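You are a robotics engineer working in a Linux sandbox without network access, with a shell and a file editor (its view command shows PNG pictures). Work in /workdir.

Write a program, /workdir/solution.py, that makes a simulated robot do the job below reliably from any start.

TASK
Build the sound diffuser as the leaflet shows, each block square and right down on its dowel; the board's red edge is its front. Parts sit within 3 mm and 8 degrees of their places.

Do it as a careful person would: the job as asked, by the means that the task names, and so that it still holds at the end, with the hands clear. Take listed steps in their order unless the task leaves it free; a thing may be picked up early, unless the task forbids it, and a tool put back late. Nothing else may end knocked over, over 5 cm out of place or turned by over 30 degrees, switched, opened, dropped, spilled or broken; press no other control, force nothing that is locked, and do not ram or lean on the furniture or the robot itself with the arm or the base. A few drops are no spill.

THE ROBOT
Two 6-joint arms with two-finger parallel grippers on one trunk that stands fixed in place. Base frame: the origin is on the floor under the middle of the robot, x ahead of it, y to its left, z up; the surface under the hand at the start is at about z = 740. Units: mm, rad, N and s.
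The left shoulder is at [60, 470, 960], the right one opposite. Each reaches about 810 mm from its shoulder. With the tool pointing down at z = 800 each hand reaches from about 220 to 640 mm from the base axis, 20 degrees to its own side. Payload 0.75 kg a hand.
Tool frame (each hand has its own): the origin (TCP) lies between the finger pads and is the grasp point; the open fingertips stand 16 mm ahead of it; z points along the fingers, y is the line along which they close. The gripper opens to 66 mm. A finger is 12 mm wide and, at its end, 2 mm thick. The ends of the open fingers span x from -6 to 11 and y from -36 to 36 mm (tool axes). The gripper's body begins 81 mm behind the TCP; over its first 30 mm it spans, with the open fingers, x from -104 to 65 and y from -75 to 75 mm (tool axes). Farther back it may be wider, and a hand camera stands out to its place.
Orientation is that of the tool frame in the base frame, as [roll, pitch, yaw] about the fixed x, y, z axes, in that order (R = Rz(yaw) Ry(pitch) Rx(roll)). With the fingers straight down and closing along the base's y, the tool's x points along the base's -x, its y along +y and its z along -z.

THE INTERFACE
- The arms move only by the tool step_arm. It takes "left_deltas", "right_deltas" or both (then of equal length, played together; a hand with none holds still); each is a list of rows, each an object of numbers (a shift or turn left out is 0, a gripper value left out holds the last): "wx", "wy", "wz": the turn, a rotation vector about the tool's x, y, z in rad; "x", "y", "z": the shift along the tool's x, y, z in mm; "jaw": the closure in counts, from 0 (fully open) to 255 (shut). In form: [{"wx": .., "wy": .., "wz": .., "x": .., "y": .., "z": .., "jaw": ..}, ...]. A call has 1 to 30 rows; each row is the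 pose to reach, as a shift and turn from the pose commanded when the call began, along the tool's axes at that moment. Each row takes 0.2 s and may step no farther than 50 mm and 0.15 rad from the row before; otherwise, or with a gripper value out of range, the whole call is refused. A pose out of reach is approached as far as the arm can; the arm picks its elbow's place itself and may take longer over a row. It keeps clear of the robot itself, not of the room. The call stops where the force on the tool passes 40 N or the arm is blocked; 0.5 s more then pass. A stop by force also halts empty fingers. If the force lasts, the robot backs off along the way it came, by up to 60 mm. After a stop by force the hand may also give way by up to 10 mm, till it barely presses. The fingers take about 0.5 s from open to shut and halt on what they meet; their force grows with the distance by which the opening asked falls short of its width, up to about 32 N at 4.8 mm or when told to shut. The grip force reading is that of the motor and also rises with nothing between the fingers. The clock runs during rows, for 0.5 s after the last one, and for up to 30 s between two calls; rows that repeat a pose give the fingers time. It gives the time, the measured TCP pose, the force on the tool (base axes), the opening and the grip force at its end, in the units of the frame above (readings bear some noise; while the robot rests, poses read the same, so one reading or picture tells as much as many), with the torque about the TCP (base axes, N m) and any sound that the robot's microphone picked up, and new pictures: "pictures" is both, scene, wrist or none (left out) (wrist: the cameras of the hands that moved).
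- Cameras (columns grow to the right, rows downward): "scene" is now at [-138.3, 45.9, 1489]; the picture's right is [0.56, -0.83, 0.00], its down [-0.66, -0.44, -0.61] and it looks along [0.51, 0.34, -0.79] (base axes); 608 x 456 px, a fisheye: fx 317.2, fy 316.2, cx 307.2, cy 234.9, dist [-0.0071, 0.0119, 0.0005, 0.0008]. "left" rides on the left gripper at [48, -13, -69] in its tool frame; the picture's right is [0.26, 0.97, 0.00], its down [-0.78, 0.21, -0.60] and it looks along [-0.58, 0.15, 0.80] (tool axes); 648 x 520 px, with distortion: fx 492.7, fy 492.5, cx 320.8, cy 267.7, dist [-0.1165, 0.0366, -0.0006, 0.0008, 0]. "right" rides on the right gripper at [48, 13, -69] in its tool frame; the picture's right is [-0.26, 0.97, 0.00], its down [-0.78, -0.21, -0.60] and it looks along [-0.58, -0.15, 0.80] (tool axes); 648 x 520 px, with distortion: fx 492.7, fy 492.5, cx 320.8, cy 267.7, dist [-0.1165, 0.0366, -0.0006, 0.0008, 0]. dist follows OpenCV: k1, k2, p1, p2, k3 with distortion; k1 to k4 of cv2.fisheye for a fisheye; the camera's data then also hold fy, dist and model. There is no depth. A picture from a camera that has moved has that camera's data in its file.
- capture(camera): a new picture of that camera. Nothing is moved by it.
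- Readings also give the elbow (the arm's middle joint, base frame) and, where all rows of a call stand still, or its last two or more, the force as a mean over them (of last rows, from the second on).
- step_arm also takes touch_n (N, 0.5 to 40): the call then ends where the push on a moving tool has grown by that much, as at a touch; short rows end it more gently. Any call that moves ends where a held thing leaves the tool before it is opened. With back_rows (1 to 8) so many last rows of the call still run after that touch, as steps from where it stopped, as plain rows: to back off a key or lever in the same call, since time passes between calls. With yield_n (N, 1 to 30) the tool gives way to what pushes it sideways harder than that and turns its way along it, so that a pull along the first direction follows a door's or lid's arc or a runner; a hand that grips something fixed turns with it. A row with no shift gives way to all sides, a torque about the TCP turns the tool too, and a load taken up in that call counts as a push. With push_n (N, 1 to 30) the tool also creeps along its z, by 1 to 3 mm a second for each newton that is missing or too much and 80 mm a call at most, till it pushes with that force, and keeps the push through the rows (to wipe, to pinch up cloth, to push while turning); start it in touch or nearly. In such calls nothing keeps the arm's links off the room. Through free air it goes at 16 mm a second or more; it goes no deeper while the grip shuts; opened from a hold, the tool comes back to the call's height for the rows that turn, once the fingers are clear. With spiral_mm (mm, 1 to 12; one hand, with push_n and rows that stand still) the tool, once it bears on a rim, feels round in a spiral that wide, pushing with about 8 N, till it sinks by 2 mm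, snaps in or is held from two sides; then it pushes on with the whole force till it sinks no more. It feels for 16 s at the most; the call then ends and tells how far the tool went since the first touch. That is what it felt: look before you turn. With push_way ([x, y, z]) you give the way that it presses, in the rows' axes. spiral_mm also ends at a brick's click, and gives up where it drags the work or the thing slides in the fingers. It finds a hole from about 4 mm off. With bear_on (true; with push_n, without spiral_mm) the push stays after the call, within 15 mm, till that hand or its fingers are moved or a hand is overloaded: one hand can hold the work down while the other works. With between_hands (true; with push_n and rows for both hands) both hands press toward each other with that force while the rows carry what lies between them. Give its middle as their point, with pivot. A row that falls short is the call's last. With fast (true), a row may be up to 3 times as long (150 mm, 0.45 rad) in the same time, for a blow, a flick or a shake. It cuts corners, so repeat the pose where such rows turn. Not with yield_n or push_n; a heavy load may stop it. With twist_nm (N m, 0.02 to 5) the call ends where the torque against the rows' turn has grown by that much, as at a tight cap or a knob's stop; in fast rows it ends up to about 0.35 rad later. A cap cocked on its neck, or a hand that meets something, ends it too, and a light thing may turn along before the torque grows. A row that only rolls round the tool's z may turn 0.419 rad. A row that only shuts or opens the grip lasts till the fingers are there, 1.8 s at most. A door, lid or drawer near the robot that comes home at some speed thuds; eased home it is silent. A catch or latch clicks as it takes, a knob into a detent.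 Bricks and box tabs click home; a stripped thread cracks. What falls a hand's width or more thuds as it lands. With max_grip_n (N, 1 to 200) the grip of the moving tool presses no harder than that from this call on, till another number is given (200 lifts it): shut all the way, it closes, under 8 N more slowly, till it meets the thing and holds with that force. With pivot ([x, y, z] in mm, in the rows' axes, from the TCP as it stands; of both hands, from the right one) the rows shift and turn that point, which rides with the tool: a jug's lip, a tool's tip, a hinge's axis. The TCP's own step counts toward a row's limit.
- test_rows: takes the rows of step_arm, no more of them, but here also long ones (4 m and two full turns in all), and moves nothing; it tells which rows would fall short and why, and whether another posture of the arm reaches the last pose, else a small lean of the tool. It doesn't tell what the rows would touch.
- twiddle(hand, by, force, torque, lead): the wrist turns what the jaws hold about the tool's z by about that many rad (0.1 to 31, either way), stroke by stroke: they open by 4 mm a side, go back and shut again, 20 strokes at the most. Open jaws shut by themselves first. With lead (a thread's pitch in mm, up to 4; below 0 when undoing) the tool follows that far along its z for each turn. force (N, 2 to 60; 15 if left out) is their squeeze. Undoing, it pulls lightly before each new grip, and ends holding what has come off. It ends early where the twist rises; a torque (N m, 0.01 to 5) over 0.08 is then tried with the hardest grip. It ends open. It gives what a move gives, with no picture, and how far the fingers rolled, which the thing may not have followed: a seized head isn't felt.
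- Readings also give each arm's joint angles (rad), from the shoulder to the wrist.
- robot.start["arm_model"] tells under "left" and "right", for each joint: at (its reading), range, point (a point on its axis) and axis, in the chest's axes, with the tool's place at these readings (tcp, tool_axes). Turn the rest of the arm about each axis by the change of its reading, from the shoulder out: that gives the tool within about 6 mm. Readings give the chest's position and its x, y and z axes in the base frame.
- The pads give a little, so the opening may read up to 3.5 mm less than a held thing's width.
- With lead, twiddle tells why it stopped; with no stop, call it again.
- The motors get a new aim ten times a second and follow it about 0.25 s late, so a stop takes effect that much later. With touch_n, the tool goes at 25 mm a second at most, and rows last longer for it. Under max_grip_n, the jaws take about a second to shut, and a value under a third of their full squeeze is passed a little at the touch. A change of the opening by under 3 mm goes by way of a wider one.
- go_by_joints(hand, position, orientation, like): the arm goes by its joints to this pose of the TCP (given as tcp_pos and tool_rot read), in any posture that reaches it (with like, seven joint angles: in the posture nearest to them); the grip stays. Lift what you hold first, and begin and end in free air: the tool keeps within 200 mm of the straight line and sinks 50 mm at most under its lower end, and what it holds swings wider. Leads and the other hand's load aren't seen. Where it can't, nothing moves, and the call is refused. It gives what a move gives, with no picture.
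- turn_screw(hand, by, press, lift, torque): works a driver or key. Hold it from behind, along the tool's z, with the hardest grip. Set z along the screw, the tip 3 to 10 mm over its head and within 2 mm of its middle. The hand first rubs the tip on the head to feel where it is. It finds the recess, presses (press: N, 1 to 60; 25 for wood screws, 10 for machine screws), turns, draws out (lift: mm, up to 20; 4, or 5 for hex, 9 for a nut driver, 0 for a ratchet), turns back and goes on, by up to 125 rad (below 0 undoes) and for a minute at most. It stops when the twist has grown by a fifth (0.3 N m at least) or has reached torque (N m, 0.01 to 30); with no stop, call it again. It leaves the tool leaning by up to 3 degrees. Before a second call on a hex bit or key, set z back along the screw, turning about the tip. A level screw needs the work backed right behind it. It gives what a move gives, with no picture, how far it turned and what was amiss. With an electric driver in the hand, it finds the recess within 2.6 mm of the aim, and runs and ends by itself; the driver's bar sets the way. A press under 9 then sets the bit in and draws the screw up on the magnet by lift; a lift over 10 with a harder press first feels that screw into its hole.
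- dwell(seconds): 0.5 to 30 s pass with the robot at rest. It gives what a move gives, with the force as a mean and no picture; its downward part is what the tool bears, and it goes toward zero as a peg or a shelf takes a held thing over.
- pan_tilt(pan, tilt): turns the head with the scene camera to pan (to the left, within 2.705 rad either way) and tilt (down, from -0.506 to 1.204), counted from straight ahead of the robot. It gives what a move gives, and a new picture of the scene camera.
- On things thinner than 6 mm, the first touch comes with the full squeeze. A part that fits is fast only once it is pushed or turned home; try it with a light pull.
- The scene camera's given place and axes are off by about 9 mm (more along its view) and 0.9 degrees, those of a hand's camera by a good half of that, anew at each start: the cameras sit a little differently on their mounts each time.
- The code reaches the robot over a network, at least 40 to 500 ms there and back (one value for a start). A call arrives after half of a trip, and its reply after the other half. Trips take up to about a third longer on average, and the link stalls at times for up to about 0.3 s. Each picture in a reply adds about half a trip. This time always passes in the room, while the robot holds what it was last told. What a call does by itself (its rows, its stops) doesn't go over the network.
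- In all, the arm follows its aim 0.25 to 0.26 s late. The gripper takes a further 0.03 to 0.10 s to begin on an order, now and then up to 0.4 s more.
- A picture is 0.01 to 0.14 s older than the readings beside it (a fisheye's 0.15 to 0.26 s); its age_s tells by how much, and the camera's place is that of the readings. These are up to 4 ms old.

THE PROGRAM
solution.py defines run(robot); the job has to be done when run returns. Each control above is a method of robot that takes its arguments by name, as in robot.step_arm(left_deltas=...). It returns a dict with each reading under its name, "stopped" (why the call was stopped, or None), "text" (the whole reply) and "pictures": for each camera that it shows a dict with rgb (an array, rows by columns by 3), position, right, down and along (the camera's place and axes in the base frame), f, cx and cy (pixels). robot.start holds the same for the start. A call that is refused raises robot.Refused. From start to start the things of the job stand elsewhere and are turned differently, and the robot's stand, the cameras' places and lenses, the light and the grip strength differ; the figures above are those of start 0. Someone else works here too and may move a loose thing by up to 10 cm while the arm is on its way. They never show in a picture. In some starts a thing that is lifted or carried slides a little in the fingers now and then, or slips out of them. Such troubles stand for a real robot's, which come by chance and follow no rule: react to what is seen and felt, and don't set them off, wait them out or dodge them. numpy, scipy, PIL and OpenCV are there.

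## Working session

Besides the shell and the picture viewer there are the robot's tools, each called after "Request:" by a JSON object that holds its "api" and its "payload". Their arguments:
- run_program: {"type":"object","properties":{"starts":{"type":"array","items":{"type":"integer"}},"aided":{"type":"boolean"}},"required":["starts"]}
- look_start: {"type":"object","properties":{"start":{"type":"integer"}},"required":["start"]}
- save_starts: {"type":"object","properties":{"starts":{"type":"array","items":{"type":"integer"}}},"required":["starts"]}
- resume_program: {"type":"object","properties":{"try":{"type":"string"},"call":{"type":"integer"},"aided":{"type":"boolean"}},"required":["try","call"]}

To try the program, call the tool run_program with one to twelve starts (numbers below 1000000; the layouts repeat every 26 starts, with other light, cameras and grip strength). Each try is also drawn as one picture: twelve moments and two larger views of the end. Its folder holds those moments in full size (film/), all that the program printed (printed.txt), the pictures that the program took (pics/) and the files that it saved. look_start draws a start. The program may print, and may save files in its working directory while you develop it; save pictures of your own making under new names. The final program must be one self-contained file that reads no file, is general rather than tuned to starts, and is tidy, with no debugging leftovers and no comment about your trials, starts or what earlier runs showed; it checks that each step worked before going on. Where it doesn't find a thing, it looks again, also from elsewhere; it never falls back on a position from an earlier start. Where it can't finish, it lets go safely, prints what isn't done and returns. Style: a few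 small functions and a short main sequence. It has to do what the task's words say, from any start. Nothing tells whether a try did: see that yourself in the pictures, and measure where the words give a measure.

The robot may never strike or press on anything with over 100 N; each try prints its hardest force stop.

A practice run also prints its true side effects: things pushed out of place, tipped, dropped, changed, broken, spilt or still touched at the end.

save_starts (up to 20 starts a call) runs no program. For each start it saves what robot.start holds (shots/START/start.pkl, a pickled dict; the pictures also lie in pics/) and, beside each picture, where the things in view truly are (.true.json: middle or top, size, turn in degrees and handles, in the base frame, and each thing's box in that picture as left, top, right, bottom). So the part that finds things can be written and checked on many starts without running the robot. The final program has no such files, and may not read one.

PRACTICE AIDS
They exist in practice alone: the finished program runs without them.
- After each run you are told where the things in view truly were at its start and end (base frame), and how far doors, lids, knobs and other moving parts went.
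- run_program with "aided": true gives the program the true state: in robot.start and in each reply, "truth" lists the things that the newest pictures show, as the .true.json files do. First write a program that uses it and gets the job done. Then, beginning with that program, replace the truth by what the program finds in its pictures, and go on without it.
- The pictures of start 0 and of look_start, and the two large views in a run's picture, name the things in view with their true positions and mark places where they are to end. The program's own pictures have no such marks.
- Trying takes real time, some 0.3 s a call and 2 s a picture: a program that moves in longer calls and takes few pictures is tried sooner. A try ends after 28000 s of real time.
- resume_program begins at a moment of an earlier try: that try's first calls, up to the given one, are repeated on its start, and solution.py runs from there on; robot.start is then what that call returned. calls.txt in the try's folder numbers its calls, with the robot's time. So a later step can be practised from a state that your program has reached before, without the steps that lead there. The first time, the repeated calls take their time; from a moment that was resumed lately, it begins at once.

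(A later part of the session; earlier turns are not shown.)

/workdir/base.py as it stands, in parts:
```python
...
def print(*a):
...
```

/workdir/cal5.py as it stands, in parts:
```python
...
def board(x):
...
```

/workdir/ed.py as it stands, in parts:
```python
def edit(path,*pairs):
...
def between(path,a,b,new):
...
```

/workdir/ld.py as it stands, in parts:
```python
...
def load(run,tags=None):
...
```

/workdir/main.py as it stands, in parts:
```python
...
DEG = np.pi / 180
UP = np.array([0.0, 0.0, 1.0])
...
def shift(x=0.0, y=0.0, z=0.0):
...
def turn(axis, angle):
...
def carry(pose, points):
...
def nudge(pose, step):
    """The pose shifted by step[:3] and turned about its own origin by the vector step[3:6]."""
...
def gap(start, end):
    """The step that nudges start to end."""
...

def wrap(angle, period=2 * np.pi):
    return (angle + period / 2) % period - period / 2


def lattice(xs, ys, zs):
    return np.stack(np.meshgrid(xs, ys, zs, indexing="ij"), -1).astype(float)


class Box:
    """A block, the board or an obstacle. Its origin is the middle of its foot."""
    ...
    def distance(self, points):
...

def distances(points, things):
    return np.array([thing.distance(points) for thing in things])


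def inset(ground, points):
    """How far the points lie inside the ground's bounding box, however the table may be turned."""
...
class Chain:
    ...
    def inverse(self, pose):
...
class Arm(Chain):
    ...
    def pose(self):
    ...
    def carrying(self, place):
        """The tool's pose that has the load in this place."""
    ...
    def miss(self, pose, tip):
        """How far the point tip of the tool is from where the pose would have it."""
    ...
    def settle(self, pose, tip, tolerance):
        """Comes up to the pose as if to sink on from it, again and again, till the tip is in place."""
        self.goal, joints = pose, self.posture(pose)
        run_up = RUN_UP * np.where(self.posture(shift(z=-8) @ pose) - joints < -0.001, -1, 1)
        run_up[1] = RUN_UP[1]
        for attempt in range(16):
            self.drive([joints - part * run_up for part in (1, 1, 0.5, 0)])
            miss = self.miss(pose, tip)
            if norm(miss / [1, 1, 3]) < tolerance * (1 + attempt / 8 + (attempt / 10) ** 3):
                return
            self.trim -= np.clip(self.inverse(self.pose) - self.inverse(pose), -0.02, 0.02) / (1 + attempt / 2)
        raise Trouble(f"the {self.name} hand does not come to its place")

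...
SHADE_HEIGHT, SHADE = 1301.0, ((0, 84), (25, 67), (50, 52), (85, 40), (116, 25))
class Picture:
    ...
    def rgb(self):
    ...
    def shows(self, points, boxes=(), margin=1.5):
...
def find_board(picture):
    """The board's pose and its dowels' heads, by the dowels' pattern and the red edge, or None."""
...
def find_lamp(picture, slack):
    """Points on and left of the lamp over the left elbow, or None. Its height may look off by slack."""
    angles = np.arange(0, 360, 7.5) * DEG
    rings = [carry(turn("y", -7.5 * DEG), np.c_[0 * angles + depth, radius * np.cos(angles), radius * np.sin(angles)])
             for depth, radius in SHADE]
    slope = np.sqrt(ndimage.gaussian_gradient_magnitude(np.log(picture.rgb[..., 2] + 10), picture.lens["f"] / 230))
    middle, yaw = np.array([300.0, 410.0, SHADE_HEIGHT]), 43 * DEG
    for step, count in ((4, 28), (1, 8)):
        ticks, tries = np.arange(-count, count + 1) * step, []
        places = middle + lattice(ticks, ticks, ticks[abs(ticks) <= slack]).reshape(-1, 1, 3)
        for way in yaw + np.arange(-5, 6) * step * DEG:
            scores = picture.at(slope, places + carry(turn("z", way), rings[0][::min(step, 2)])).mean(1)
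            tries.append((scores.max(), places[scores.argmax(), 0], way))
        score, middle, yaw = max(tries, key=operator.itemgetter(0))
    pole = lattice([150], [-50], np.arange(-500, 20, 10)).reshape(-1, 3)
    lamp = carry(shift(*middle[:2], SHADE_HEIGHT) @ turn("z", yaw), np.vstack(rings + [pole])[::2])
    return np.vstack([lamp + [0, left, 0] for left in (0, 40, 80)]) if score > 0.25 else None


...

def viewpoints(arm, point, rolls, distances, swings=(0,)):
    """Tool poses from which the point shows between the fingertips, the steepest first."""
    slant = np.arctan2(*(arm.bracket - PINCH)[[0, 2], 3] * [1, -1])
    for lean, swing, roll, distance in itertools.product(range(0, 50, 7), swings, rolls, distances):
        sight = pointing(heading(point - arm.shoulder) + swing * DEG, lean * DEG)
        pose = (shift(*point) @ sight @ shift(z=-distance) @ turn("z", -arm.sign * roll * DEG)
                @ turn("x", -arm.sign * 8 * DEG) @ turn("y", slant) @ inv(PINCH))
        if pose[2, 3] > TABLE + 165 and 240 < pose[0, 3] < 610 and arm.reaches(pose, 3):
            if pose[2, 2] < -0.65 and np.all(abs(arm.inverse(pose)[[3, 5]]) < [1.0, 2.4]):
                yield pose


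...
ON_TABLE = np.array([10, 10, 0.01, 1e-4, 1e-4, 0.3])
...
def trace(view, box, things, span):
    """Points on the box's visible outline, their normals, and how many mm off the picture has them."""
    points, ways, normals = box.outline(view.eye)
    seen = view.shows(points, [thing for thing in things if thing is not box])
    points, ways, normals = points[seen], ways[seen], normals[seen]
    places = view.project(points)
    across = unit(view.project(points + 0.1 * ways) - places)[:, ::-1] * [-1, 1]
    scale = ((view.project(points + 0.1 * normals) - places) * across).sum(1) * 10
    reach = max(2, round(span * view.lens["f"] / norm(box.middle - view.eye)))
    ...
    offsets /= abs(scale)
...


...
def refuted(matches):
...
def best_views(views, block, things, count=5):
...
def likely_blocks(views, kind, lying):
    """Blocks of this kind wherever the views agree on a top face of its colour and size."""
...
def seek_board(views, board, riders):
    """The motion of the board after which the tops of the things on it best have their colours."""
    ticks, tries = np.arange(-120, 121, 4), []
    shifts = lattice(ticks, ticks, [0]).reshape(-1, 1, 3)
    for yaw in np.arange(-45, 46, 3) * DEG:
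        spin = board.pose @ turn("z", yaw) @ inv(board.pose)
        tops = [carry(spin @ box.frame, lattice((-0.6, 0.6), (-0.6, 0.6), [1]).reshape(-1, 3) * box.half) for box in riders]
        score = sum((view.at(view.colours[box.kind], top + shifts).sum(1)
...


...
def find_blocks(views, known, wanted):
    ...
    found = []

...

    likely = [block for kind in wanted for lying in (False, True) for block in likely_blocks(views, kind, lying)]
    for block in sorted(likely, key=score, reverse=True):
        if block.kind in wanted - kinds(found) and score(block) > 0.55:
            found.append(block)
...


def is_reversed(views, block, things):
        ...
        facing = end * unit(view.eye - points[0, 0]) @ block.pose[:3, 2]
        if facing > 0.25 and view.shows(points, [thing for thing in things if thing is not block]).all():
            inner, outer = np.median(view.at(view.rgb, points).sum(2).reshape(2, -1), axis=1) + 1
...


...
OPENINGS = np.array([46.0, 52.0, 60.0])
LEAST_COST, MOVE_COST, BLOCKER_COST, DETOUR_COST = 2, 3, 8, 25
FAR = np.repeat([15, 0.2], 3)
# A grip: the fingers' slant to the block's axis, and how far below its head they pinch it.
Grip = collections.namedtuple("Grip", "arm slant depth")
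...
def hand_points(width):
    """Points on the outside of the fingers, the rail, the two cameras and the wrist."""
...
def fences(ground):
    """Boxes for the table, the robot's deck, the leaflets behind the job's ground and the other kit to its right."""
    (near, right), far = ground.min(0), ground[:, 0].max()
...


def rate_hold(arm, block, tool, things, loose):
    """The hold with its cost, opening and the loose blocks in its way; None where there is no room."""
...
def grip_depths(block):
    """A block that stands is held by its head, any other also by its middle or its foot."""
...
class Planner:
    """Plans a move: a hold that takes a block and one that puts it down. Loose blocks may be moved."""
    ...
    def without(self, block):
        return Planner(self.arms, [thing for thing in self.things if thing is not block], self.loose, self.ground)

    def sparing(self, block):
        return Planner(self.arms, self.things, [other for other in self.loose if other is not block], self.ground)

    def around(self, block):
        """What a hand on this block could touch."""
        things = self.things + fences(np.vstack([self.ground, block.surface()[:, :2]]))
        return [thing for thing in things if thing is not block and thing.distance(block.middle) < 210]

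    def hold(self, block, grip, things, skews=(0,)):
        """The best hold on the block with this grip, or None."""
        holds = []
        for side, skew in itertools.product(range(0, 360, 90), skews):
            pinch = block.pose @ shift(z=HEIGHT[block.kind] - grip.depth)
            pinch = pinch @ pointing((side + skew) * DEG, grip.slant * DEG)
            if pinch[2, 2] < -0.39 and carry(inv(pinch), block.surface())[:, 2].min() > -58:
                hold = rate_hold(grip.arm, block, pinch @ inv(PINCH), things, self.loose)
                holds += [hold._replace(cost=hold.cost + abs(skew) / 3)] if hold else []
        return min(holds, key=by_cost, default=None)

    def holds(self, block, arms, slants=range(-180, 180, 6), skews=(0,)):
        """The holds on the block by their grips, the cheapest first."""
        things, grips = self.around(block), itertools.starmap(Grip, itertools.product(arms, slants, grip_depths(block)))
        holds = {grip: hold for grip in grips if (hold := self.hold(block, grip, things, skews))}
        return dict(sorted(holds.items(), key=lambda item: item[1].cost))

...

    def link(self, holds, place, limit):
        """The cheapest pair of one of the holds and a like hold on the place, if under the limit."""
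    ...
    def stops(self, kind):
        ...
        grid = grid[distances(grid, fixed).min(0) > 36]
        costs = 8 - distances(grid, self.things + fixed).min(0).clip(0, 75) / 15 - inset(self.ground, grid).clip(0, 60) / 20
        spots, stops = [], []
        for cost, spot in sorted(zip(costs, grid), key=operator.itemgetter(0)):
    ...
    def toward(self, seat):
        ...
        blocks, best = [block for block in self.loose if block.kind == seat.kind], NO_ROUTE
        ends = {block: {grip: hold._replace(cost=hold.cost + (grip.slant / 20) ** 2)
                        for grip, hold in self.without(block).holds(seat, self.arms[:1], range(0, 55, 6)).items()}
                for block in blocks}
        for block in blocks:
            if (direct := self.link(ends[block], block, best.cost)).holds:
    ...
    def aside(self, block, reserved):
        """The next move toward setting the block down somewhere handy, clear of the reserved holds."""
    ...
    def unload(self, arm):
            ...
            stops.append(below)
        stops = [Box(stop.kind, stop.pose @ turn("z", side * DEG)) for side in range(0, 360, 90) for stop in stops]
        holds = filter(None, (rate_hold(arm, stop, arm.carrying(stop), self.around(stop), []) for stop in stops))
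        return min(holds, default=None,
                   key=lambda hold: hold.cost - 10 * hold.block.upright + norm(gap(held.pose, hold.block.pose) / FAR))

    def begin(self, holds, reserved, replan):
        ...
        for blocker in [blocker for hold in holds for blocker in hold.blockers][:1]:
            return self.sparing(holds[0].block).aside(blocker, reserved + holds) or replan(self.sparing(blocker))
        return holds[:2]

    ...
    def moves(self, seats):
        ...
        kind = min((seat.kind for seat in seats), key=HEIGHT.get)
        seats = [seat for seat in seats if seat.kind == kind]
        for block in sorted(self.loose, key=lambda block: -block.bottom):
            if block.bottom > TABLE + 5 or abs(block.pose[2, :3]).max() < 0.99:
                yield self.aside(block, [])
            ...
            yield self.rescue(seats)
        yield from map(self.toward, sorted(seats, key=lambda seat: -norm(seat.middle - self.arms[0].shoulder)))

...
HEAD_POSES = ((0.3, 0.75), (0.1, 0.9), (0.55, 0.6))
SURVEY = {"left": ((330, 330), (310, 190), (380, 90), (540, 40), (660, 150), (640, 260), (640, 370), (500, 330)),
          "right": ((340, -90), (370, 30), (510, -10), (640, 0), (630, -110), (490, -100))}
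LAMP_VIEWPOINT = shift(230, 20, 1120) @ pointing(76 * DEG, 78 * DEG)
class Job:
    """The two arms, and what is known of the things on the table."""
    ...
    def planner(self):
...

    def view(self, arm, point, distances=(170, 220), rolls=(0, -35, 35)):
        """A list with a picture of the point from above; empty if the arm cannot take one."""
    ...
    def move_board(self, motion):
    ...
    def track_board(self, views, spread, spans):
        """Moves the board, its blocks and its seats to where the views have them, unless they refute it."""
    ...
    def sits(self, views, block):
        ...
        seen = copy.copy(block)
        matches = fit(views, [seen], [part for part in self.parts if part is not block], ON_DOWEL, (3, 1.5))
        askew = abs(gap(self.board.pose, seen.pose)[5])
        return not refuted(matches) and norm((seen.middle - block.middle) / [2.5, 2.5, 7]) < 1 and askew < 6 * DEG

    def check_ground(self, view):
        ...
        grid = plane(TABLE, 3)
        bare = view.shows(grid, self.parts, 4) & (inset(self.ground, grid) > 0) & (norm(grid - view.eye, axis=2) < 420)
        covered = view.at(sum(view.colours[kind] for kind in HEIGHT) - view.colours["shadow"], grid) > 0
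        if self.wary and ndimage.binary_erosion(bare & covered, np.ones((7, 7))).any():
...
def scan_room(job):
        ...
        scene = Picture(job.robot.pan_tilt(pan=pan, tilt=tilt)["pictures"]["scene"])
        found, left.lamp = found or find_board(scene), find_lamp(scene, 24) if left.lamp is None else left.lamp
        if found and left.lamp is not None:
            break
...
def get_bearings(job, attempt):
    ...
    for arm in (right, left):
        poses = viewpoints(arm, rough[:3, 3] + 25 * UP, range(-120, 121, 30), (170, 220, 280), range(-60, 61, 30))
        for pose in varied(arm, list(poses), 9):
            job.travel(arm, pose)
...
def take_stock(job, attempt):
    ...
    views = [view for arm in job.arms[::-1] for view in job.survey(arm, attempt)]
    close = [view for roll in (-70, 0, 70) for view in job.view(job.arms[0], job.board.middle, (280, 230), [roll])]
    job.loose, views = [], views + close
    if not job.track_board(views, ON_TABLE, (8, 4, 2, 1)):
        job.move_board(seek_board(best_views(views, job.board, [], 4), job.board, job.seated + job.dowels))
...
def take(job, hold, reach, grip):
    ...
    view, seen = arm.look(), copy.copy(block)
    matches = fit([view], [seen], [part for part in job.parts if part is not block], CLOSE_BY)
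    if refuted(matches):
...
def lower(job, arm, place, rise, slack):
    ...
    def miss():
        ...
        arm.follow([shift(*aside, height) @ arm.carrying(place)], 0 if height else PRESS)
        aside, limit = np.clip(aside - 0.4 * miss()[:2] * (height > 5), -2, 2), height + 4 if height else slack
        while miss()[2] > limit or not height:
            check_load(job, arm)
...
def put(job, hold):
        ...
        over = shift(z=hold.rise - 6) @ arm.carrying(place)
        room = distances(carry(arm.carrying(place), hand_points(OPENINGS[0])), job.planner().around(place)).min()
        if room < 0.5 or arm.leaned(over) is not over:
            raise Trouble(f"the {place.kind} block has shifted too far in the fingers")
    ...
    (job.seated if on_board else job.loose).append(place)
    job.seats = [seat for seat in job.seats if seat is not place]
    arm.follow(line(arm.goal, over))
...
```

```bash
cd /workdir && python3 - <<'E'
from ed import *
between('src/a_geo.py','def wrap(','def lattice','')
edit('src/b_arm.py',("""            self.trim -= np.clip(self.inverse(self.pose) - self.inverse(pose), -0.02, 0.02) / (1 + attempt / 2)
""","""            excess = self.inverse(self.pose) - self.inverse(pose)
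            self.trim -= np.clip(excess, -0.02, 0.02) / (1 + attempt / 2)
"""))
edit('src/c_view.py',("""    rings = [carry(turn("y", -7.5 * DEG), np.c_[0 * angles + depth, radius * np.cos(angles), radius * np.sin(angles)])
             for depth, radius in SHADE]
    slope = np.sqrt(ndimage.gaussian_gradient_magnitude(np.log(picture.rgb[..., 2] + 10), picture.lens["f"] / 230))
""","""    circle = np.c_[0 * angles, np.cos(angles), np.sin(angles)]
    rings = [carry(turn("y", -7.5 * DEG) @ shift(depth), radius * circle) for depth, radius in SHADE]
    blue = np.log(picture.rgb[..., 2] + 10)
    slope = np.sqrt(ndimage.gaussian_gradient_magnitude(blue, picture.lens["f"] / 230))
"""))
edit('src/d_find.py',("""    shifts = lattice(ticks, ticks, [0]).reshape(-1, 1, 3)
    for yaw""","""    shifts = lattice(ticks, ticks, [0]).reshape(-1, 1, 3)
    face = lattice((-0.6, 0.6), (-0.6, 0.6), [1]).reshape(-1, 3)
    for yaw"""),("lattice((-0.6, 0.6), (-0.6, 0.6), [1]).reshape(-1, 3) * box.half)","face * box.half)"),
("""    likely = [block for kind in wanted for lying in (False, True) for block in likely_blocks(views, kind, lying)]
""","""    likely = [block for kind in wanted for lying in (False, True)
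              for block in likely_blocks(views, kind, lying)]
"""))
edit('src/e_plan.py',("Boxes for the table, the robot's deck, the leaflets behind the job's ground and the other kit to its right.","Boxes for the table, the robot's deck, the leaflets behind the ground and the kit to its right."),
("""        return Planner(self.arms, [thing for thing in self.things if thing is not block], self.loose, self.ground)
""","""        return Planner(self.arms, but(self.things, block), self.loose, self.ground)
"""),("[other for other in self.loose if other is not block]","but(self.loose, block)"),
("""        things, grips = self.around(block), itertools.starmap(Grip, itertools.product(arms, slants, grip_depths(block)))
""","""        things = self.around(block)
        grips = itertools.starmap(Grip, itertools.product(arms, slants, grip_depths(block)))
"""),("""        costs = 8 - distances(grid, self.things + fixed).min(0).clip(0, 75) / 15 - inset(self.ground, grid).clip(0, 60) / 20
""","""        room = distances(grid, self.things + fixed).min(0)
        costs = 8 - room.clip(0, 75) / 15 - inset(self.ground, grid).clip(0, 60) / 20
"""),("""        ends = {block: {grip: hold._replace(cost=hold.cost + (grip.slant / 20) ** 2)
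                        for grip, hold in self.without(block).holds(seat, self.arms[:1], range(0, 55, 6)).items()}
                for block in blocks}
""","""        ends = {block: self.without(block).last_holds(seat) for block in blocks}
"""),("""    def link(self""","""    def last_holds(self, seat):
        \"\"\"The left hand's holds on a block in the seat; the steeper, the better.\"\"\"
        holds = self.holds(seat, self.arms[:1], range(0, 55, 6))
        return {grip: hold._replace(cost=hold.cost + (grip.slant / 20) ** 2) for grip, hold in holds.items()}

    def link(self"""),
("""        stops = [Box(stop.kind, stop.pose @ turn("z", side * DEG)) for side in range(0, 360, 90) for stop in stops]
        holds = filter(None, (rate_hold(arm, stop, arm.carrying(stop), self.around(stop), []) for stop in stops))
        return min(holds, default=None,
                   key=lambda hold: hold.cost - 10 * hold.block.upright + norm(gap(held.pose, hold.block.pose) / FAR))
""","""        holds = []
        for stop, side in itertools.product(stops, range(0, 360, 90)):
            place = Box(stop.kind, stop.pose @ turn("z", side * DEG))
            if hold := rate_hold(arm, place, arm.carrying(place), self.around(place), []):
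                way = norm(gap(held.pose, place.pose) / np.repeat([15, 0.2], 3))
                holds.append(hold._replace(cost=hold.cost + way - 10 * place.upright))
        return min(holds, key=by_cost, default=None)
"""),("FAR = np.repeat([15, 0.2], 3)\n",""),
("""            return self.sparing(holds[0].block).aside(blocker, reserved + holds) or replan(self.sparing(blocker))
""","""            clearing = self.sparing(holds[0].block).aside(blocker, reserved + holds)
            return clearing or replan(self.sparing(blocker))
"""),("""        seats = [seat for seat in seats if seat.kind == kind]
""","""        seats = [seat for seat in seats if seat.kind == kind]
        seats.sort(key=lambda seat: -norm(seat.middle - self.arms[0].shoulder))
"""),("map(self.toward, sorted(seats, key=lambda seat: -norm(seat.middle - self.arms[0].shoulder)))","map(self.toward, seats)"),
("""        return [thing for thing in things if thing is not block and thing.distance(block.middle) < 210]""","""        return [thing for thing in but(things, block) if thing.distance(block.middle) < 210]"""))
edit('src/a_geo.py',("def distances(points","""def but(things, one):
    return [thing for thing in things if thing is not one]


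def distances(points"""))
edit('src/d_find.py',("[thing for thing in things if thing is not box]","but(things, box)"),("[thing for thing in things if thing is not block]","but(things, block)"))
edit('src/f_job.py',("""(660, 150), (640, 260), (640, 370), (500, 330)),""","""(660, 150), (640, 260), (640, 370),
                   (500, 330)),"""),
("[part for part in self.parts if part is not block]","but(self.parts, block)"),("[part for part in job.parts if part is not block]","but(job.parts, block)"),
("job.seats = [seat for seat in job.seats if seat is not place]","job.seats = but(job.seats, place)"),
("""        return not refuted(matches) and norm((seen.middle - block.middle) / [2.5, 2.5, 7]) < 1 and askew < 6 * DEG
""","""        off = norm((seen.middle - block.middle) / [2.5, 2.5, 7])
        return not refuted(matches) and off < 1 and askew < 6 * DEG
"""),("""        bare = view.shows(grid, self.parts, 4) & (inset(self.ground, grid) > 0) & (norm(grid - view.eye, axis=2) < 420)
""","""        near = (inset(self.ground, grid) > 0) & (norm(grid - view.eye, axis=2) < 420)
        bare = near & view.shows(grid, self.parts, 4)
"""),("""        found, left.lamp = found or find_board(scene), find_lamp(scene, 24) if left.lamp is None else left.lamp
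""","""        found = found or find_board(scene)
        if left.lamp is None:
            left.lamp = find_lamp(scene, 24)
"""),("""        poses = viewpoints(arm, rough[:3, 3] + 25 * UP, range(-120, 121, 30), (170, 220, 280), range(-60, 61, 30))
""","""        poses = viewpoints(arm, rough[:3, 3] + 25 * UP, rolls=range(-120, 121, 30), ranges=(170, 220, 280),
                           swings=range(-60, 61, 30))
"""),("def view(self, arm, point, distances=(170, 220)","def view(self, arm, point, ranges=(170, 220)"),("viewpoints(arm, point, rolls, distances,","viewpoints(arm, point, rolls, ranges,"),
("""    close = [view for roll in (-70, 0, 70) for view in job.view(job.arms[0], job.board.middle, (280, 230), [roll])]
""","""    close = [view for roll in (-70, 0, 70)
             for view in job.view(job.arms[0], job.board.middle, (280, 230), [roll])]
"""),("""        aside, limit = np.clip(aside - 0.4 * miss()[:2] * (height > 5), -2, 2), height + 4 if height else slack
""","""        aside = np.clip(aside - 0.4 * miss()[:2] * (height > 5), -2, 2)
        limit = height + 4 if height else slack
"""),("""        room = distances(carry(arm.carrying(place), hand_points(OPENINGS[0])), job.planner().around(place)).min()
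        if room < 0.5 or""","""        hand = carry(arm.carrying(place), hand_points(OPENINGS[0]))
        if distances(hand, job.planner().around(place)).min() < 0.5 or"""))
edit('src/c_view.py',("def viewpoints(arm, point, rolls, distances, swings=(0,))","def viewpoints(arm, point, rolls, ranges, swings)"),("swings, rolls, distances):","swings, rolls, ranges):"))
E
./mk.sh; awk 'length>110{print length": "$0}' main.py; OMP_NUM_THREADS=1 python3 dry.py 0.1 30 39 | cut -c1-300; cat > t3.py <<'E'
from ld import *
import time
rng=np.random.default_rng(0)
for run in ('022_start149','022_start131','022_start119'):
    for tag,n,(views,parts,seats,ground),t in itertools.islice(load(run,('stock',)),2):
        out=[]
        for k in range(4):
            job=Job.__new__(Job); job.board=copy.copy(parts[0]); job.seats=[copy.copy(s) for s in seats]; job.seated=[copy.copy(p) for p in parts[1:] if p.bottom>750]; job.loose=[]
            d=np.r_[rng.uniform(-70,70,2),0,0,0,rng.uniform(-.5,.5)] if k else np.r_[parts[0].pose[:2,0]*40,0,0,0,0]
            job.move_board(nudge(job.board.pose,d)@inv(job.board.pose))
            a=job.track_board(views,ON_TABLE,(8,4,2,1)); b=None
            if not a:
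                job.move_board(seek_board(best_views(views,job.board,[],4),job.board,job.seated+job.dowels)); b=job.track_board(views,ON_TABLE,(8,4,2,1))
            out.append((a,b,round(norm(gap(parts[0].pose,job.board.pose)*[1,1,1,80,80,80]).item(),1)))
        print(run,n,len(seats),out,flush=True)
E
OMP_NUM_THREADS=1 timeout 400 python3 t3.py
```

```text
30 ok 1822s cpu36 C C C cr C O O or O T T T T DROP(480,-79,-1) tl tl T B B br B br B {}
39 ok 1428s cpu21 C C C C O or O or O bl T T T T B B B br B {}
022_start149 253 15 [(False, True, 0.2), (False, True, 0.2), (False, True, 0.2), (False, True, 0.2)]
022_start149 1036 1 [(False, True, 0.2), (False, True, 0.2), (False, True, 0.2), (False, True, 0.2)]
022_start131 559 9 [(False, True, 0.3), (False, True, 0.3), (False, True, 0.3), (False, True, 0.3)]
022_start119 415 12 [(False, True, 0.4), (False, True, 0.4), (False, True, 0.4), (False, True, 0.4)]
```

```bash
cd /workdir; cp -r src src_023
```

```text
(no output)
```

Request:
{"api": "run_program", "payload": {"starts": [214,215,216,221,224,225,226,228]}}

```text
start 214: the program ran to its end; ended at 1767 s after 1005 calls; force stops 0; side effects: none; picture: runs/023_start214/film.png
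truly, at the start (base frame, mm): dowelled board middle [502.0, 139.0, 755.0], turned 90.0 degrees; short cream block middle [290.0, 297.0, 752.0], turned -68.0 degrees; short cream block middle [341.0, 32.0, 752.0], turned -138.0 degrees; short cream block middle [315.0, -74.0, 752.0], turned -66.0 degrees; short cream block middle [406.0, 295.0, 752.0], turned -73.0 degrees; teal block middle [342.0, 202.0, 777.0], turned 28.0 degrees; teal block middle [422.0, 2.0, 777.0], turned 116.0 degrees; orange block middle [398.0, -90.0, 765.0], turned 79.0 degrees; teal block middle [471.0, 333.0, 777.0], turned -95.0 degrees; teal block middle [490.0, 273.0, 777.0], turned -89.0 degrees; tall brown block middle [490.0, 2.0, 790.0], turned -103.0 degrees; orange block middle [522.0, -103.0, 765.0], turned -109.0 degrees; orange block middle [633.0, 346.0, 765.0], turned -168.0 degrees; tall brown block middle [572.0, 275.0, 790.0], turned -64.0 degrees; tall brown block middle [625.0, -33.0, 790.0], turned -86.0 degrees; tall brown block middle [569.0, -38.0, 790.0], turned -86.0 degrees
truly, at the end (base frame, mm): dowelled board middle [502.0, 140.0, 755.0], turned 89.0 degrees; short cream block middle [523.0, 160.0, 770.0], turned -1.0 degrees; short cream block middle [482.0, 80.0, 770.0], turned 180.0 degrees; short cream block middle [562.0, 120.0, 770.0], turned 0.0 degrees; short cream block middle [443.0, 201.0, 770.0], turned -1.0 degrees; teal block middle [482.0, 120.0, 795.0], turned 90.0 degrees; teal block middle [522.0, 80.0, 795.0], turned 89.0 degrees; orange block middle [442.0, 121.0, 783.0], turned 90.0 degrees; teal block middle [443.0, 161.0, 795.0], turned 179.0 degrees; teal block middle [523.0, 200.0, 795.0], turned 179.0 degrees; tall brown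 block middle [522.0, 120.0, 808.0], turned -91.0 degrees; orange block middle [483.0, 200.0, 783.0], turned 89.0 degrees; orange block middle [563.0, 159.0, 783.0], turned 179.0 degrees; tall brown block middle [563.0, 200.0, 808.0], turned 89.0 degrees; tall brown block middle [482.0, 160.0, 808.0], turned 0.0 degrees; tall brown block middle [442.0, 81.0, 808.0], turned -1.0 degrees
Taking stock again: the cream block is not where it was.
Taking stock again: the right arm: stopped in row 26 (right hand): the held thing left the tool; the commanded pose is now the measured one.

start 215: the program ran to its end; ended at 1691 s after 944 calls; force stops 0; side effects: none; picture: runs/023_start215/film.png
truly, at the start (base frame, mm): dowelled board middle [530.0, 130.0, 755.0], turned -90.0 degrees; short cream block middle [366.0, 256.0, 752.0], turned -106.0 degrees; short cream block middle [377.0, -1.0, 752.0], turned -73.0 degrees; short cream block middle [366.0, -136.0, 752.0], turned -71.0 degrees; short cream block middle [532.0, 338.0, 752.0], turned -93.0 degrees; teal block middle [390.0, 176.0, 777.0], turned 157.0 degrees; teal block middle [469.0, -25.0, 777.0], turned -87.0 degrees; orange block middle [476.0, -94.0, 765.0], turned -89.0 degrees; teal block middle [594.0, 354.0, 777.0], turned -79.0 degrees; teal block middle [495.0, 264.0, 777.0], turned 133.0 degrees; tall brown block middle [530.0, -20.0, 790.0], turned -149.0 degrees; orange block middle [558.0, -121.0, 765.0], turned -118.0 degrees; orange block middle [652.0, 322.0, 765.0], turned -86.0 degrees; tall brown block middle [616.0, 259.0, 790.0], turned -72.0 degrees; tall brown block middle [679.0, 23.0, 790.0], turned -96.0 degrees; tall brown block middle [650.0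, -115.0, 790.0], turned -114.0 degrees
truly, at the end (base frame, mm): dowelled board middle [524.0, 134.0, 755.0], turned -90.0 degrees; short cream block middle [504.0, 114.0, 770.0], turned 0.0 degrees; short cream block middle [544.0, 194.0, 770.0], turned -90.0 degrees; short cream block middle [584.0, 74.0, 770.0], turned 0.0 degrees; short cream block middle [464.0, 154.0, 770.0], turned -90.0 degrees; teal block middle [504.0, 74.0, 795.0], turned 180.0 degrees; teal block middle [584.0, 114.0, 795.0], turned 1.0 degrees; orange block middle [544.0, 74.0, 783.0], turned -89.0 degrees; teal block middle [504.0, 194.0, 795.0], turned -89.0 degrees; teal block middle [544.0, 154.0, 795.0], turned 180.0 degrees; tall brown block middle [584.0, 194.0, 808.0], turned -90.0 degrees; orange block middle [584.0, 154.0, 783.0], turned 0.0 degrees; orange block middle [464.0, 114.0, 783.0], turned -90.0 degrees; tall brown block middle [464.0, 74.0, 808.0], turned -90.0 degrees; tall brown block middle [544.0, 114.0, 808.0], turned 0.0 degrees; tall brown block middle [504.0, 154.0, 808.0], turned 0.0 degrees

start 216: the program ran to its end; ended at 1884 s after 1004 calls; force stops 0; side effects: none; picture: runs/023_start216/film.png
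truly, at the start (base frame, mm): dowelled board middle [530.0, 130.0, 755.0], turned -90.0 degrees; short cream block middle [387.0, 257.0, 752.0], turned 90.0 degrees; short cream block middle [373.0, -28.0, 752.0], turned -101.0 degrees; short cream block middle [394.0, -93.0, 752.0], turned -80.0 degrees; short cream block middle [363.0, 336.0, 752.0], turned -126.0 degrees; teal block middle [347.0, 167.0, 777.0], turned -74.0 degrees; teal block middle [366.0, 49.0, 777.0], turned -97.0 degrees; orange block middle [443.0, -15.0, 765.0], turned -77.0 degrees; teal block middle [472.0, 290.0, 777.0], turned -96.0 degrees; teal block middle [572.0, 274.0, 777.0], turned -106.0 degrees; tall brown block middle [540.0, -10.0, 790.0], turned 145.0 degrees; orange block middle [458.0, -113.0, 765.0], turned -67.0 degrees; orange block middle [653.0, 345.0, 765.0], turned -79.0 degrees; tall brown block middle [666.0, 212.0, 790.0], turned 92.0 degrees; tall brown block middle [613.0, -24.0, 790.0], turned -82.0 degrees; tall brown block middle [638.0, -128.0, 790.0], turned -106.0 degrees
truly, at the end (base frame, mm): dowelled board middle [529.0, 132.0, 755.0], turned -90.0 degrees; short cream block middle [509.0, 112.0, 770.0], turned 90.0 degrees; short cream block middle [589.0, 72.0, 770.0], turned -179.0 degrees; short cream block middle [469.0, 152.0, 770.0], turned 0.0 degrees; short cream block middle [549.0, 192.0, 770.0], turned -91.0 degrees; teal block middle [509.0, 72.0, 795.0], turned 0.0 degrees; teal block middle [589.0, 112.0, 795.0], turned -90.0 degrees; orange block middle [549.0, 72.0, 783.0], turned 0.0 degrees; teal block middle [509.0, 192.0, 795.0], turned -90.0 degrees; teal block middle [549.0, 152.0, 795.0], turned -90.0 degrees;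 tall brown block middle [589.0, 192.0, 808.0], turned -180.0 degrees; orange block middle [469.0, 112.0, 783.0], turned 0.0 degrees; orange block middle [589.0, 152.0, 783.0], turned -90.0 degrees; tall brown block middle [549.0, 112.0, 808.0], turned 90.0 degrees; tall brown block middle [509.0, 152.0, 808.0], turned 90.0 degrees; tall brown block middle [469.0, 72.0, 808.0], turned -180.0 degrees
Taking stock again: the orange block hangs by its edge.

start 221: the program ran to its end; ended at 2521 s after 1308 calls; force stops 0; side effects: none; picture: runs/023_start221/film.png
truly, at the start (base frame, mm): dowelled board middle [530.0, 130.0, 755.0], turned -90.0 degrees; short cream block middle [354.0, 292.0, 752.0], turned -108.0 degrees; short cream block middle [402.0, 17.0, 752.0], turned -99.0 degrees; short cream block middle [383.0, -78.0, 752.0], turned -73.0 degrees; short cream block middle [447.0, 345.0, 752.0], turned -97.0 degrees; teal block middle [448.0, 281.0, 777.0], turned -81.0 degrees; teal block middle [375.0, 174.0, 777.0], turned 171.0 degrees; orange block middle [480.0, -79.0, 765.0], turned -82.0 degrees; teal block middle [592.0, 354.0, 777.0], turned -70.0 degrees; teal block middle [529.0, 296.0, 777.0], turned -76.0 degrees; tall brown block middle [478.0, -10.0, 790.0], turned 88.0 degrees; orange block middle [542.0, -97.0, 765.0], turned -67.0 degrees; orange block middle [691.0, 367.0, 765.0], turned -82.0 degrees; tall brown block middle [633.0, 277.0, 790.0], turned 70.0 degrees; tall brown block middle [661.0, 58.0, 790.0], turned -84.0 degrees; tall brown block middle [649.0, -106.0, 790.0], turned -116.0 degrees
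truly, at the end (base frame, mm): dowelled board middle [524.0, 134.0, 755.0], turned -90.0 degrees; short cream block middle [545.0, 193.0, 770.0], turned -91.0 degrees; short cream block middle [504.0, 113.0, 770.0], turned -89.0 degrees; short cream block middle [584.0, 73.0, 770.0], turned 0.0 degrees; short cream block middle [465.0, 154.0, 770.0], turned 0.0 degrees; teal block middle [544.0, 154.0, 795.0], turned -90.0 degrees; teal block middle [504.0, 73.0, 795.0], turned 180.0 degrees; orange block middle [585.0, 153.0, 783.0], turned -90.0 degrees; teal block middle [584.0, 113.0, 795.0], turned -90.0 degrees; teal block middle [505.0, 194.0, 795.0], turned -90.0 degrees; tall brown block middle [544.0, 114.0, 808.0], turned 90.0 degrees; orange block middle [544.0, 73.0, 783.0], turned -1.0 degrees; orange block middle [464.0, 114.0, 783.0], turned 0.0 degrees; tall brown block middle [584.0, 194.0, 808.0], turned 90.0 degrees; tall brown block middle [464.0, 74.0, 808.0], turned 91.0 degrees; tall brown block middle [504.0, 154.0, 808.0], turned -90.0 degrees
Taking stock again: the left arm: stopped in row 4 (left hand): the held thing left the tool; the commanded pose is now the measured one.
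Taking stock again: the orange block slipped out.
Taking stock again: the left arm: stopped in row 1 (right hand): the held thing left the tool; the commanded pose is now the measured one.
Taking stock again: the right arm: stopped in row 9 (right hand): the held thing left the tool; the commanded pose is now the measured one.

start 224: the program ran to its end; ended at 1814 s after 943 calls; force stops 0; side effects: none; picture: runs/023_start224/film.png
truly, at the start (base frame, mm): dowelled board middle [478.0, 144.0, 755.0], turned -91.0 degrees; short cream block middle [313.0, 169.0, 752.0], turned -10.0 degrees; short cream block middle [345.0, 87.0, 752.0], turned -88.0 degrees; short cream block middle [316.0, -20.0, 752.0], turned -108.0 degrees; short cream block middle [339.0, 305.0, 752.0], turned -89.0 degrees; teal block middle [429.0, 276.0, 777.0], turned -69.0 degrees; teal block middle [392.0, -5.0, 777.0], turned -79.0 degrees; orange block middle [399.0, -76.0, 765.0], turned -67.0 degrees; teal block middle [489.0, 343.0, 777.0], turned -96.0 degrees; teal block middle [499.0, 275.0, 777.0], turned -82.0 degrees; tall brown block middle [472.0, -29.0, 790.0], turned -99.0 degrees; orange block middle [498.0, -124.0, 765.0], turned -84.0 degrees; orange block middle [604.0, 346.0, 765.0], turned -70.0 degrees; tall brown block middle [571.0, 276.0, 790.0], turned 115.0 degrees; tall brown block middle [594.0, -42.0, 790.0], turned -85.0 degrees; tall brown block middle [595.0, -132.0, 790.0], turned -141.0 degrees
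truly, at the end (base frame, mm): dowelled board middle [476.0, 145.0, 755.0], turned -90.0 degrees; short cream block middle [497.0, 205.0, 770.0], turned -91.0 degrees; short cream block middle [456.0, 125.0, 770.0], turned -91.0 degrees; short cream block middle [536.0, 85.0, 770.0], turned -91.0 degrees; short cream block middle [416.0, 166.0, 770.0], turned -91.0 degrees; teal block middle [456.0, 85.0, 795.0], turned -91.0 degrees; teal block middle [536.0, 125.0, 795.0], turned -90.0 degrees; orange block middle [536.0, 165.0, 783.0], turned -1.0 degrees; teal block middle [457.0, 205.0, 795.0], turned 179.0 degrees; teal block middle [496.0, 165.0, 795.0], turned 180.0 degrees; tall brown block middle [537.0, 205.0, 808.0], turned -90.0 degrees; orange block middle [416.0, 126.0, 783.0], turned -91.0 degrees; orange block middle [496.0, 85.0, 783.0], turned -1.0 degrees; tall brown block middle [496.0, 125.0, 808.0], turned -90.0 degrees; tall brown block middle [456.0, 166.0, 808.0], turned 90.0 degrees; tall brown block middle [416.0, 86.0, 808.0], turned -90.0 degrees
Taking stock again: the left arm: stopped in row 4 (left hand): the held thing left the tool; the commanded pose is now the measured one.

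start 225: the program ran to its end; ended at 1820 s after 935 calls; force stops 0; side effects: none; picture: runs/023_start225/film.png
truly, at the start (base frame, mm): dowelled board middle [526.0, 132.0, 755.0], turned -82.0 degrees; short cream block middle [336.0, 287.0, 752.0], turned -78.0 degrees; short cream block middle [314.0, 175.0, 752.0], turned -154.0 degrees; short cream block middle [294.0, -119.0, 752.0], turned -91.0 degrees; short cream block middle [416.0, 346.0, 752.0], turned -90.0 degrees; teal block middle [421.0, 279.0, 777.0], turned -74.0 degrees; teal block middle [355.0, -8.0, 777.0], turned -106.0 degrees; orange block middle [423.0, -91.0, 765.0], turned -92.0 degrees; teal block middle [576.0, 369.0, 777.0], turned -103.0 degrees; teal block middle [486.0, 298.0, 777.0], turned -114.0 degrees; tall brown block middle [490.0, -32.0, 790.0], turned -89.0 degrees; orange block middle [530.0, -100.0, 765.0], turned -92.0 degrees; orange block middle [616.0, 306.0, 765.0], turned -104.0 degrees; tall brown block middle [551.0, 272.0, 790.0], turned 87.0 degrees; tall brown block middle [602.0, -22.0, 790.0], turned -57.0 degrees; tall brown block middle [610.0, -89.0, 790.0], turned -114.0 degrees
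truly, at the end (base frame, mm): dowelled board middle [526.0, 132.0, 755.0], turned -82.0 degrees; short cream block middle [537.0, 194.0, 770.0], turned -82.0 degrees; short cream block middle [509.0, 109.0, 770.0], turned -172.0 degrees; short cream block middle [594.0, 81.0, 770.0], turned 8.0 degrees; short cream block middle [464.0, 143.0, 770.0], turned -82.0 degrees; teal block middle [588.0, 121.0, 795.0], turned -172.0 degrees; teal block middle [515.0, 70.0, 795.0], turned -82.0 degrees; orange block middle [554.0, 75.0, 783.0], turned 9.0 degrees; teal block middle [543.0, 154.0, 795.0], turned -172.0 degrees; teal block middle [497.0, 188.0, 795.0], turned -172.0 degrees; tall brown block middle [576.0, 200.0, 808.0], turned -82.0 degrees; orange block middle [469.0, 103.0, 783.0], turned -172.0 degrees; orange block middle [582.0, 160.0, 783.0], turned -172.0 degrees; tall brown block middle [549.0, 115.0, 808.0], turned 99.0 degrees; tall brown block middle [503.0, 149.0, 808.0], turned 9.0 degrees; tall brown block middle [475.0, 64.0, 808.0], turned -82.0 degrees

start 226: the program ran to its end; ended at 1777 s after 1013 calls; force stops 0; side effects: none; picture: runs/023_start226/film.png
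truly, at the start (base frame, mm): dowelled board middle [520.0, 126.0, 755.0], turned -97.0 degrees; short cream block middle [373.0, 288.0, 752.0], turned -114.0 degrees; short cream block middle [371.0, -15.0, 752.0], turned -126.0 degrees; short cream block middle [350.0, -81.0, 752.0], turned 165.0 degrees; short cream block middle [441.0, 262.0, 752.0], turned -98.0 degrees; teal block middle [349.0, 176.0, 777.0], turned -91.0 degrees; teal block middle [381.0, 94.0, 777.0], turned -95.0 degrees; orange block middle [483.0, -130.0, 765.0], turned -95.0 degrees; teal block middle [585.0, 364.0, 777.0], turned -86.0 degrees; teal block middle [516.0, 272.0, 777.0], turned -114.0 degrees; tall brown block middle [518.0, -29.0, 790.0], turned -92.0 degrees; orange block middle [446.0, -20.0, 765.0], turned -96.0 degrees; orange block middle [669.0, 359.0, 765.0], turned 168.0 degrees; tall brown block middle [636.0, 281.0, 790.0], turned -130.0 degrees; tall brown block middle [656.0, 82.0, 790.0], turned -95.0 degrees; tall brown block middle [615.0, -61.0, 790.0], turned -86.0 degrees
truly, at the end (base frame, mm): dowelled board middle [516.0, 130.0, 755.0], turned -97.0 degrees; short cream block middle [544.0, 187.0, 770.0], turned -98.0 degrees; short cream block middle [494.0, 113.0, 770.0], turned -97.0 degrees; short cream block middle [568.0, 63.0, 770.0], turned 172.0 degrees; short cream block middle [459.0, 158.0, 770.0], turned -97.0 degrees; teal block middle [489.0, 73.0, 795.0], turned -96.0 degrees; teal block middle [574.0, 103.0, 795.0], turned -97.0 degrees; orange block middle [579.0, 143.0, 783.0], turned -97.0 degrees; teal block middle [504.0, 192.0, 795.0], turned -97.0 degrees; teal block middle [539.0, 148.0, 795.0], turned -97.0 degrees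; tall brown block middle [534.0, 108.0, 808.0], turned -7.0 degrees; orange block middle [529.0, 68.0, 783.0], turned -97.0 degrees; orange block middle [455.0, 118.0, 783.0], turned -97.0 degrees; tall brown block middle [583.0, 183.0, 808.0], turned -98.0 degrees; tall brown block middle [499.0, 153.0, 808.0], turned -97.0 degrees; tall brown block middle [449.0, 79.0, 808.0], turned 83.0 degrees
Taking stock again: the cream block hangs by its edge.

start 228: the program ran to its end; ended at 2923 s after 1412 calls; force stops 0; side effects: none; picture: runs/023_start228/film.png
truly, at the start (base frame, mm): dowelled board middle [530.0, 130.0, 755.0], turned -90.0 degrees; short cream block middle [350.0, 265.0, 752.0], turned 172.0 degrees; short cream block middle [368.0, -8.0, 752.0], turned -125.0 degrees; short cream block middle [352.0, -87.0, 752.0], turned -105.0 degrees; short cream block middle [460.0, 347.0, 752.0], turned -97.0 degrees; teal block middle [396.0, 168.0, 777.0], turned -128.0 degrees; teal block middle [450.0, -5.0, 777.0], turned -90.0 degrees; orange block middle [439.0, -115.0, 765.0], turned -78.0 degrees; teal block middle [432.0, 282.0, 777.0], turned -68.0 degrees; teal block middle [538.0, 282.0, 777.0], turned -82.0 degrees; tall brown block middle [520.0, -26.0, 790.0], turned -90.0 degrees; orange block middle [511.0, -120.0, 765.0], turned -92.0 degrees; orange block middle [706.0, 361.0, 765.0], turned -155.0 degrees; tall brown block middle [619.0, 270.0, 790.0], turned 69.0 degrees; tall brown block middle [654.0, -2.0, 790.0], turned -100.0 degrees; tall brown block middle [609.0, -103.0, 790.0], turned -72.0 degrees
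truly, at the end (base frame, mm): dowelled board middle [527.0, 132.0, 755.0], turned -90.0 degrees; short cream block middle [507.0, 112.0, 770.0], turned -180.0 degrees; short cream block middle [467.0, 152.0, 770.0], turned 180.0 degrees; short cream block middle [587.0, 72.0, 770.0], turned -90.0 degrees; short cream block middle [547.0, 192.0, 770.0], turned 0.0 degrees; teal block middle [507.0, 192.0, 795.0], turned -90.0 degrees; teal block middle [587.0, 112.0, 795.0], turned 0.0 degrees; orange block middle [587.0, 152.0, 783.0], turned -90.0 degrees; teal block middle [547.0, 152.0, 795.0], turned -90.0 degrees; teal block middle [507.0, 72.0, 795.0], turned -90.0 degrees; tall brown block middle [547.0, 112.0, 808.0], turned 0.0 degrees; orange block middle [467.0, 112.0, 783.0], turned 90.0 degrees; orange block middle [547.0, 72.0, 783.0], turned 180.0 degrees; tall brown block middle [587.0, 192.0, 808.0], turned 90.0 degrees; tall brown block middle [507.0, 152.0, 808.0], turned 0.0 degrees; tall brown block middle [467.0, 72.0, 808.0], turned 0.0 degrees
Taking stock again: the left arm: stopped in row 11 (left hand): the held thing left the tool; the commanded pose is now the measured one.
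Taking stock again: the teal block stands on its head.
Taking stock again: the brown block hangs by its edge.
Taking stock again: the brown block is not where it was.
```

```bash
cd /workdir; python3 rep.py 023 | sed -E 's/array//g; s/\[[0-9]+ [0-9]+s\] //g; s/ ?down\[[^]]*\]//g; s/REPLY step_arm[^T]*TROUBLE/TROUBLE/g; s/: the held thing left[^S)]*/ LEFT /g; s/ ?slide[023]\[ ?-?[0-4] +-?[0-4] +-?[0-3]\]//g; s/ load0.[78][0-9]?//g; s/\(@[0-9]+\)//g' | cut -c1-1500
```

```text
023_start214 C12(@142 sway3) C0(@177 hover0.01 TROUBLE the cream block is not where it was STOCK 14 1 []) C0(@284 sway4) C0 C18 O12 O30(@416 sway5) or6 O6 T12 T6(@553 sway3) T18(@595 sway6) T30(@632 sway8) B24 B6 br30(@764 TROUBLE the right arm: stopped in row 26 (right hand) LEFT STOCK 2 13 []) B12 br48 B12(@954 sway6) real 1120 cpu 85
023_start215 br18(@152 slide1[2 4 1]) C30(@181 slide2[-2 -3 -4] settle14 bmove5) C0(@229 sway7) C12(@265 sway1) C0 or0 O18(@366 sway1) or6 O12 bl6 O6 bl60(@538 load0.61) T24(@564 slide1[ 0  2 -1] sway1 settle10) T12 T12 T6 B12(@729 sway2) B18(@772 board0.0) B12 br30(@861 slide1[2 1 1]) B12(@890 moved4 sway3) real 1070 cpu 79
023_start216 C42(@149 sway3) C0(@183 sway6 settle10) C0(@222 slide1[0 5 0]) C18(@255 sway3) O18(@289 slide0[ 5 16  2] TROUBLE the orange block hangs by its edge) ol?(@304 STOCK 11 4 []) O18(@416 slide2[ 1  5 -1] sway6 settle10) O12 or0(@499 sway2) O12(@527 settle13) T24(@568 sway1) T12(@604 settle9) T12(@644 sway4 settle9) T6 B24 B30(@779 board0.0 slide1[2 2 0] sway3 settle9) br30 B18(@860 sway6 settle12) br42 B12(@948 moved3 settle10) real 1166 cpu 78
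023_start221 C30(@149 sway1 settle9) C0(@187 sway1 settle14) C0(@230 sway0 settle9) C0(@268 slide0[0 8 1] slide1[0 2 0] sway3) or12 O18(@337 TROUBLE the left arm: stopped in row 4 (left hand) LEFT STOCK 11 4 []) O18(@451 settle11) or0(@494 TROUBLE the orange block slipped out TROUBLE the left arm: stopped in row 1 (right hand) LEFT STOCK 10 5 []) or6 O12 ol18 O0(@708 slide1[ 0  3 -1] sway4) bl54 T24(@780 settle9) T12(@820 sway3) T12 T6 B24(@944 slide4[ 3 -1  2] slide5[ 3 -2  2] slide6[ 8 -8  8] slide7[-1  1 -1] sway23,23,22,22 settle14) B24(@1021 board0.0) B18(@1058 sway2 settle9) br48(@1111 TROUBLE the right arm: stopped in row 9 (right hand) LEFT STOCK 1 14 []) br36 B18(@1257 moved3) real 1528 cpu 112
023_start224 C12(@148 sway1) C0 C0 C0(@243 slide1[0 2 0]) O6 O18(@309 slide1[2 5 0]) or6 O12 T12 T12 T18(@479 sway3) tl24 T6 B12(@592 sway3) B24(@636 TROUBLE the left arm: stopped in row 4 (left hand) LEFT STOCK 3 12 []) B24(@750 board0.0) br18 B0 br36 B0 real 1079 cpu 69
023_start225 C30 C0 C6(@213 sway4) tl24 cl30(@277 slide1[ 0  0 -1]) C0 or18 O18(@365 sway1) bl6(@407 load0.65) O12(@433 slide1[1 4 1] sway2) or6(@473 slide1[ 0  4 -1]) O12 T24 T18 T30(@613 sway5) T36(@654 sway6) B24 B36(@737 board0.0) br30 B6(@809 slide2[0 5 0] sway65) br36 B18 real 1118 cpu 78
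023_start226 C30 C0 C0(@217 sway0) C0(@252 slide0[-2 15  3] TROUBLE the cream block hangs by its edge) cl?(@268 STOCK 12 3 []) C0(@379 sway4) O12(@418 sway1 settle9) or12 O12 ol12(@526 slide1[0 2 0]) O0 T18(@590 settle11) T6(@632 sway1 settle11) T12(@677 settle10) T12(@722 slide1[1 2 0]) B18(@765 board0.0) B36(@803 load0.69 slide2[5 2 2] sway4 settle9) br36 B12 bl36 B12(@958 sway2) real 1094 cpu 85
023_start228 br24 C30(@180 slide1[2 3 1]) C0 C0 C6 O24 or6(@352 slide1[1 0 2]) O12(@378 sway1) or6 O12(@447 slide1[1 2 0]) T24 T12(@515 TROUBLE the left arm: stopped in row 11 (left hand) LEFT STOCK 7 8 [('teal', ([391., 272., 759.]), ([ 0.26, -0.96,  0.  ]))]) T12 T12 tl66 T6(@739 TROUBLE the teal block stands on its head STOCK 5 10 [('teal', ([405., 294., 778.]), ([-0.,  0., -1.]))]) tl36 tl48 T6 B24 B24(@984 board0.0 sway5) br24 B18(@1056 slide1[3 5 1]) bl54(@1097 slide0[13  9 -1] TROUBLE the brown block hangs by its edge) bl?(@1111 STOCK 1 14 []) bl54(@1225 hover0.29 TROUBLE the brown block is not where it was STOCK 1 14 []) bl54(@1336 slide0[-5 -1  0]) B18 real 1708 cpu 137
```

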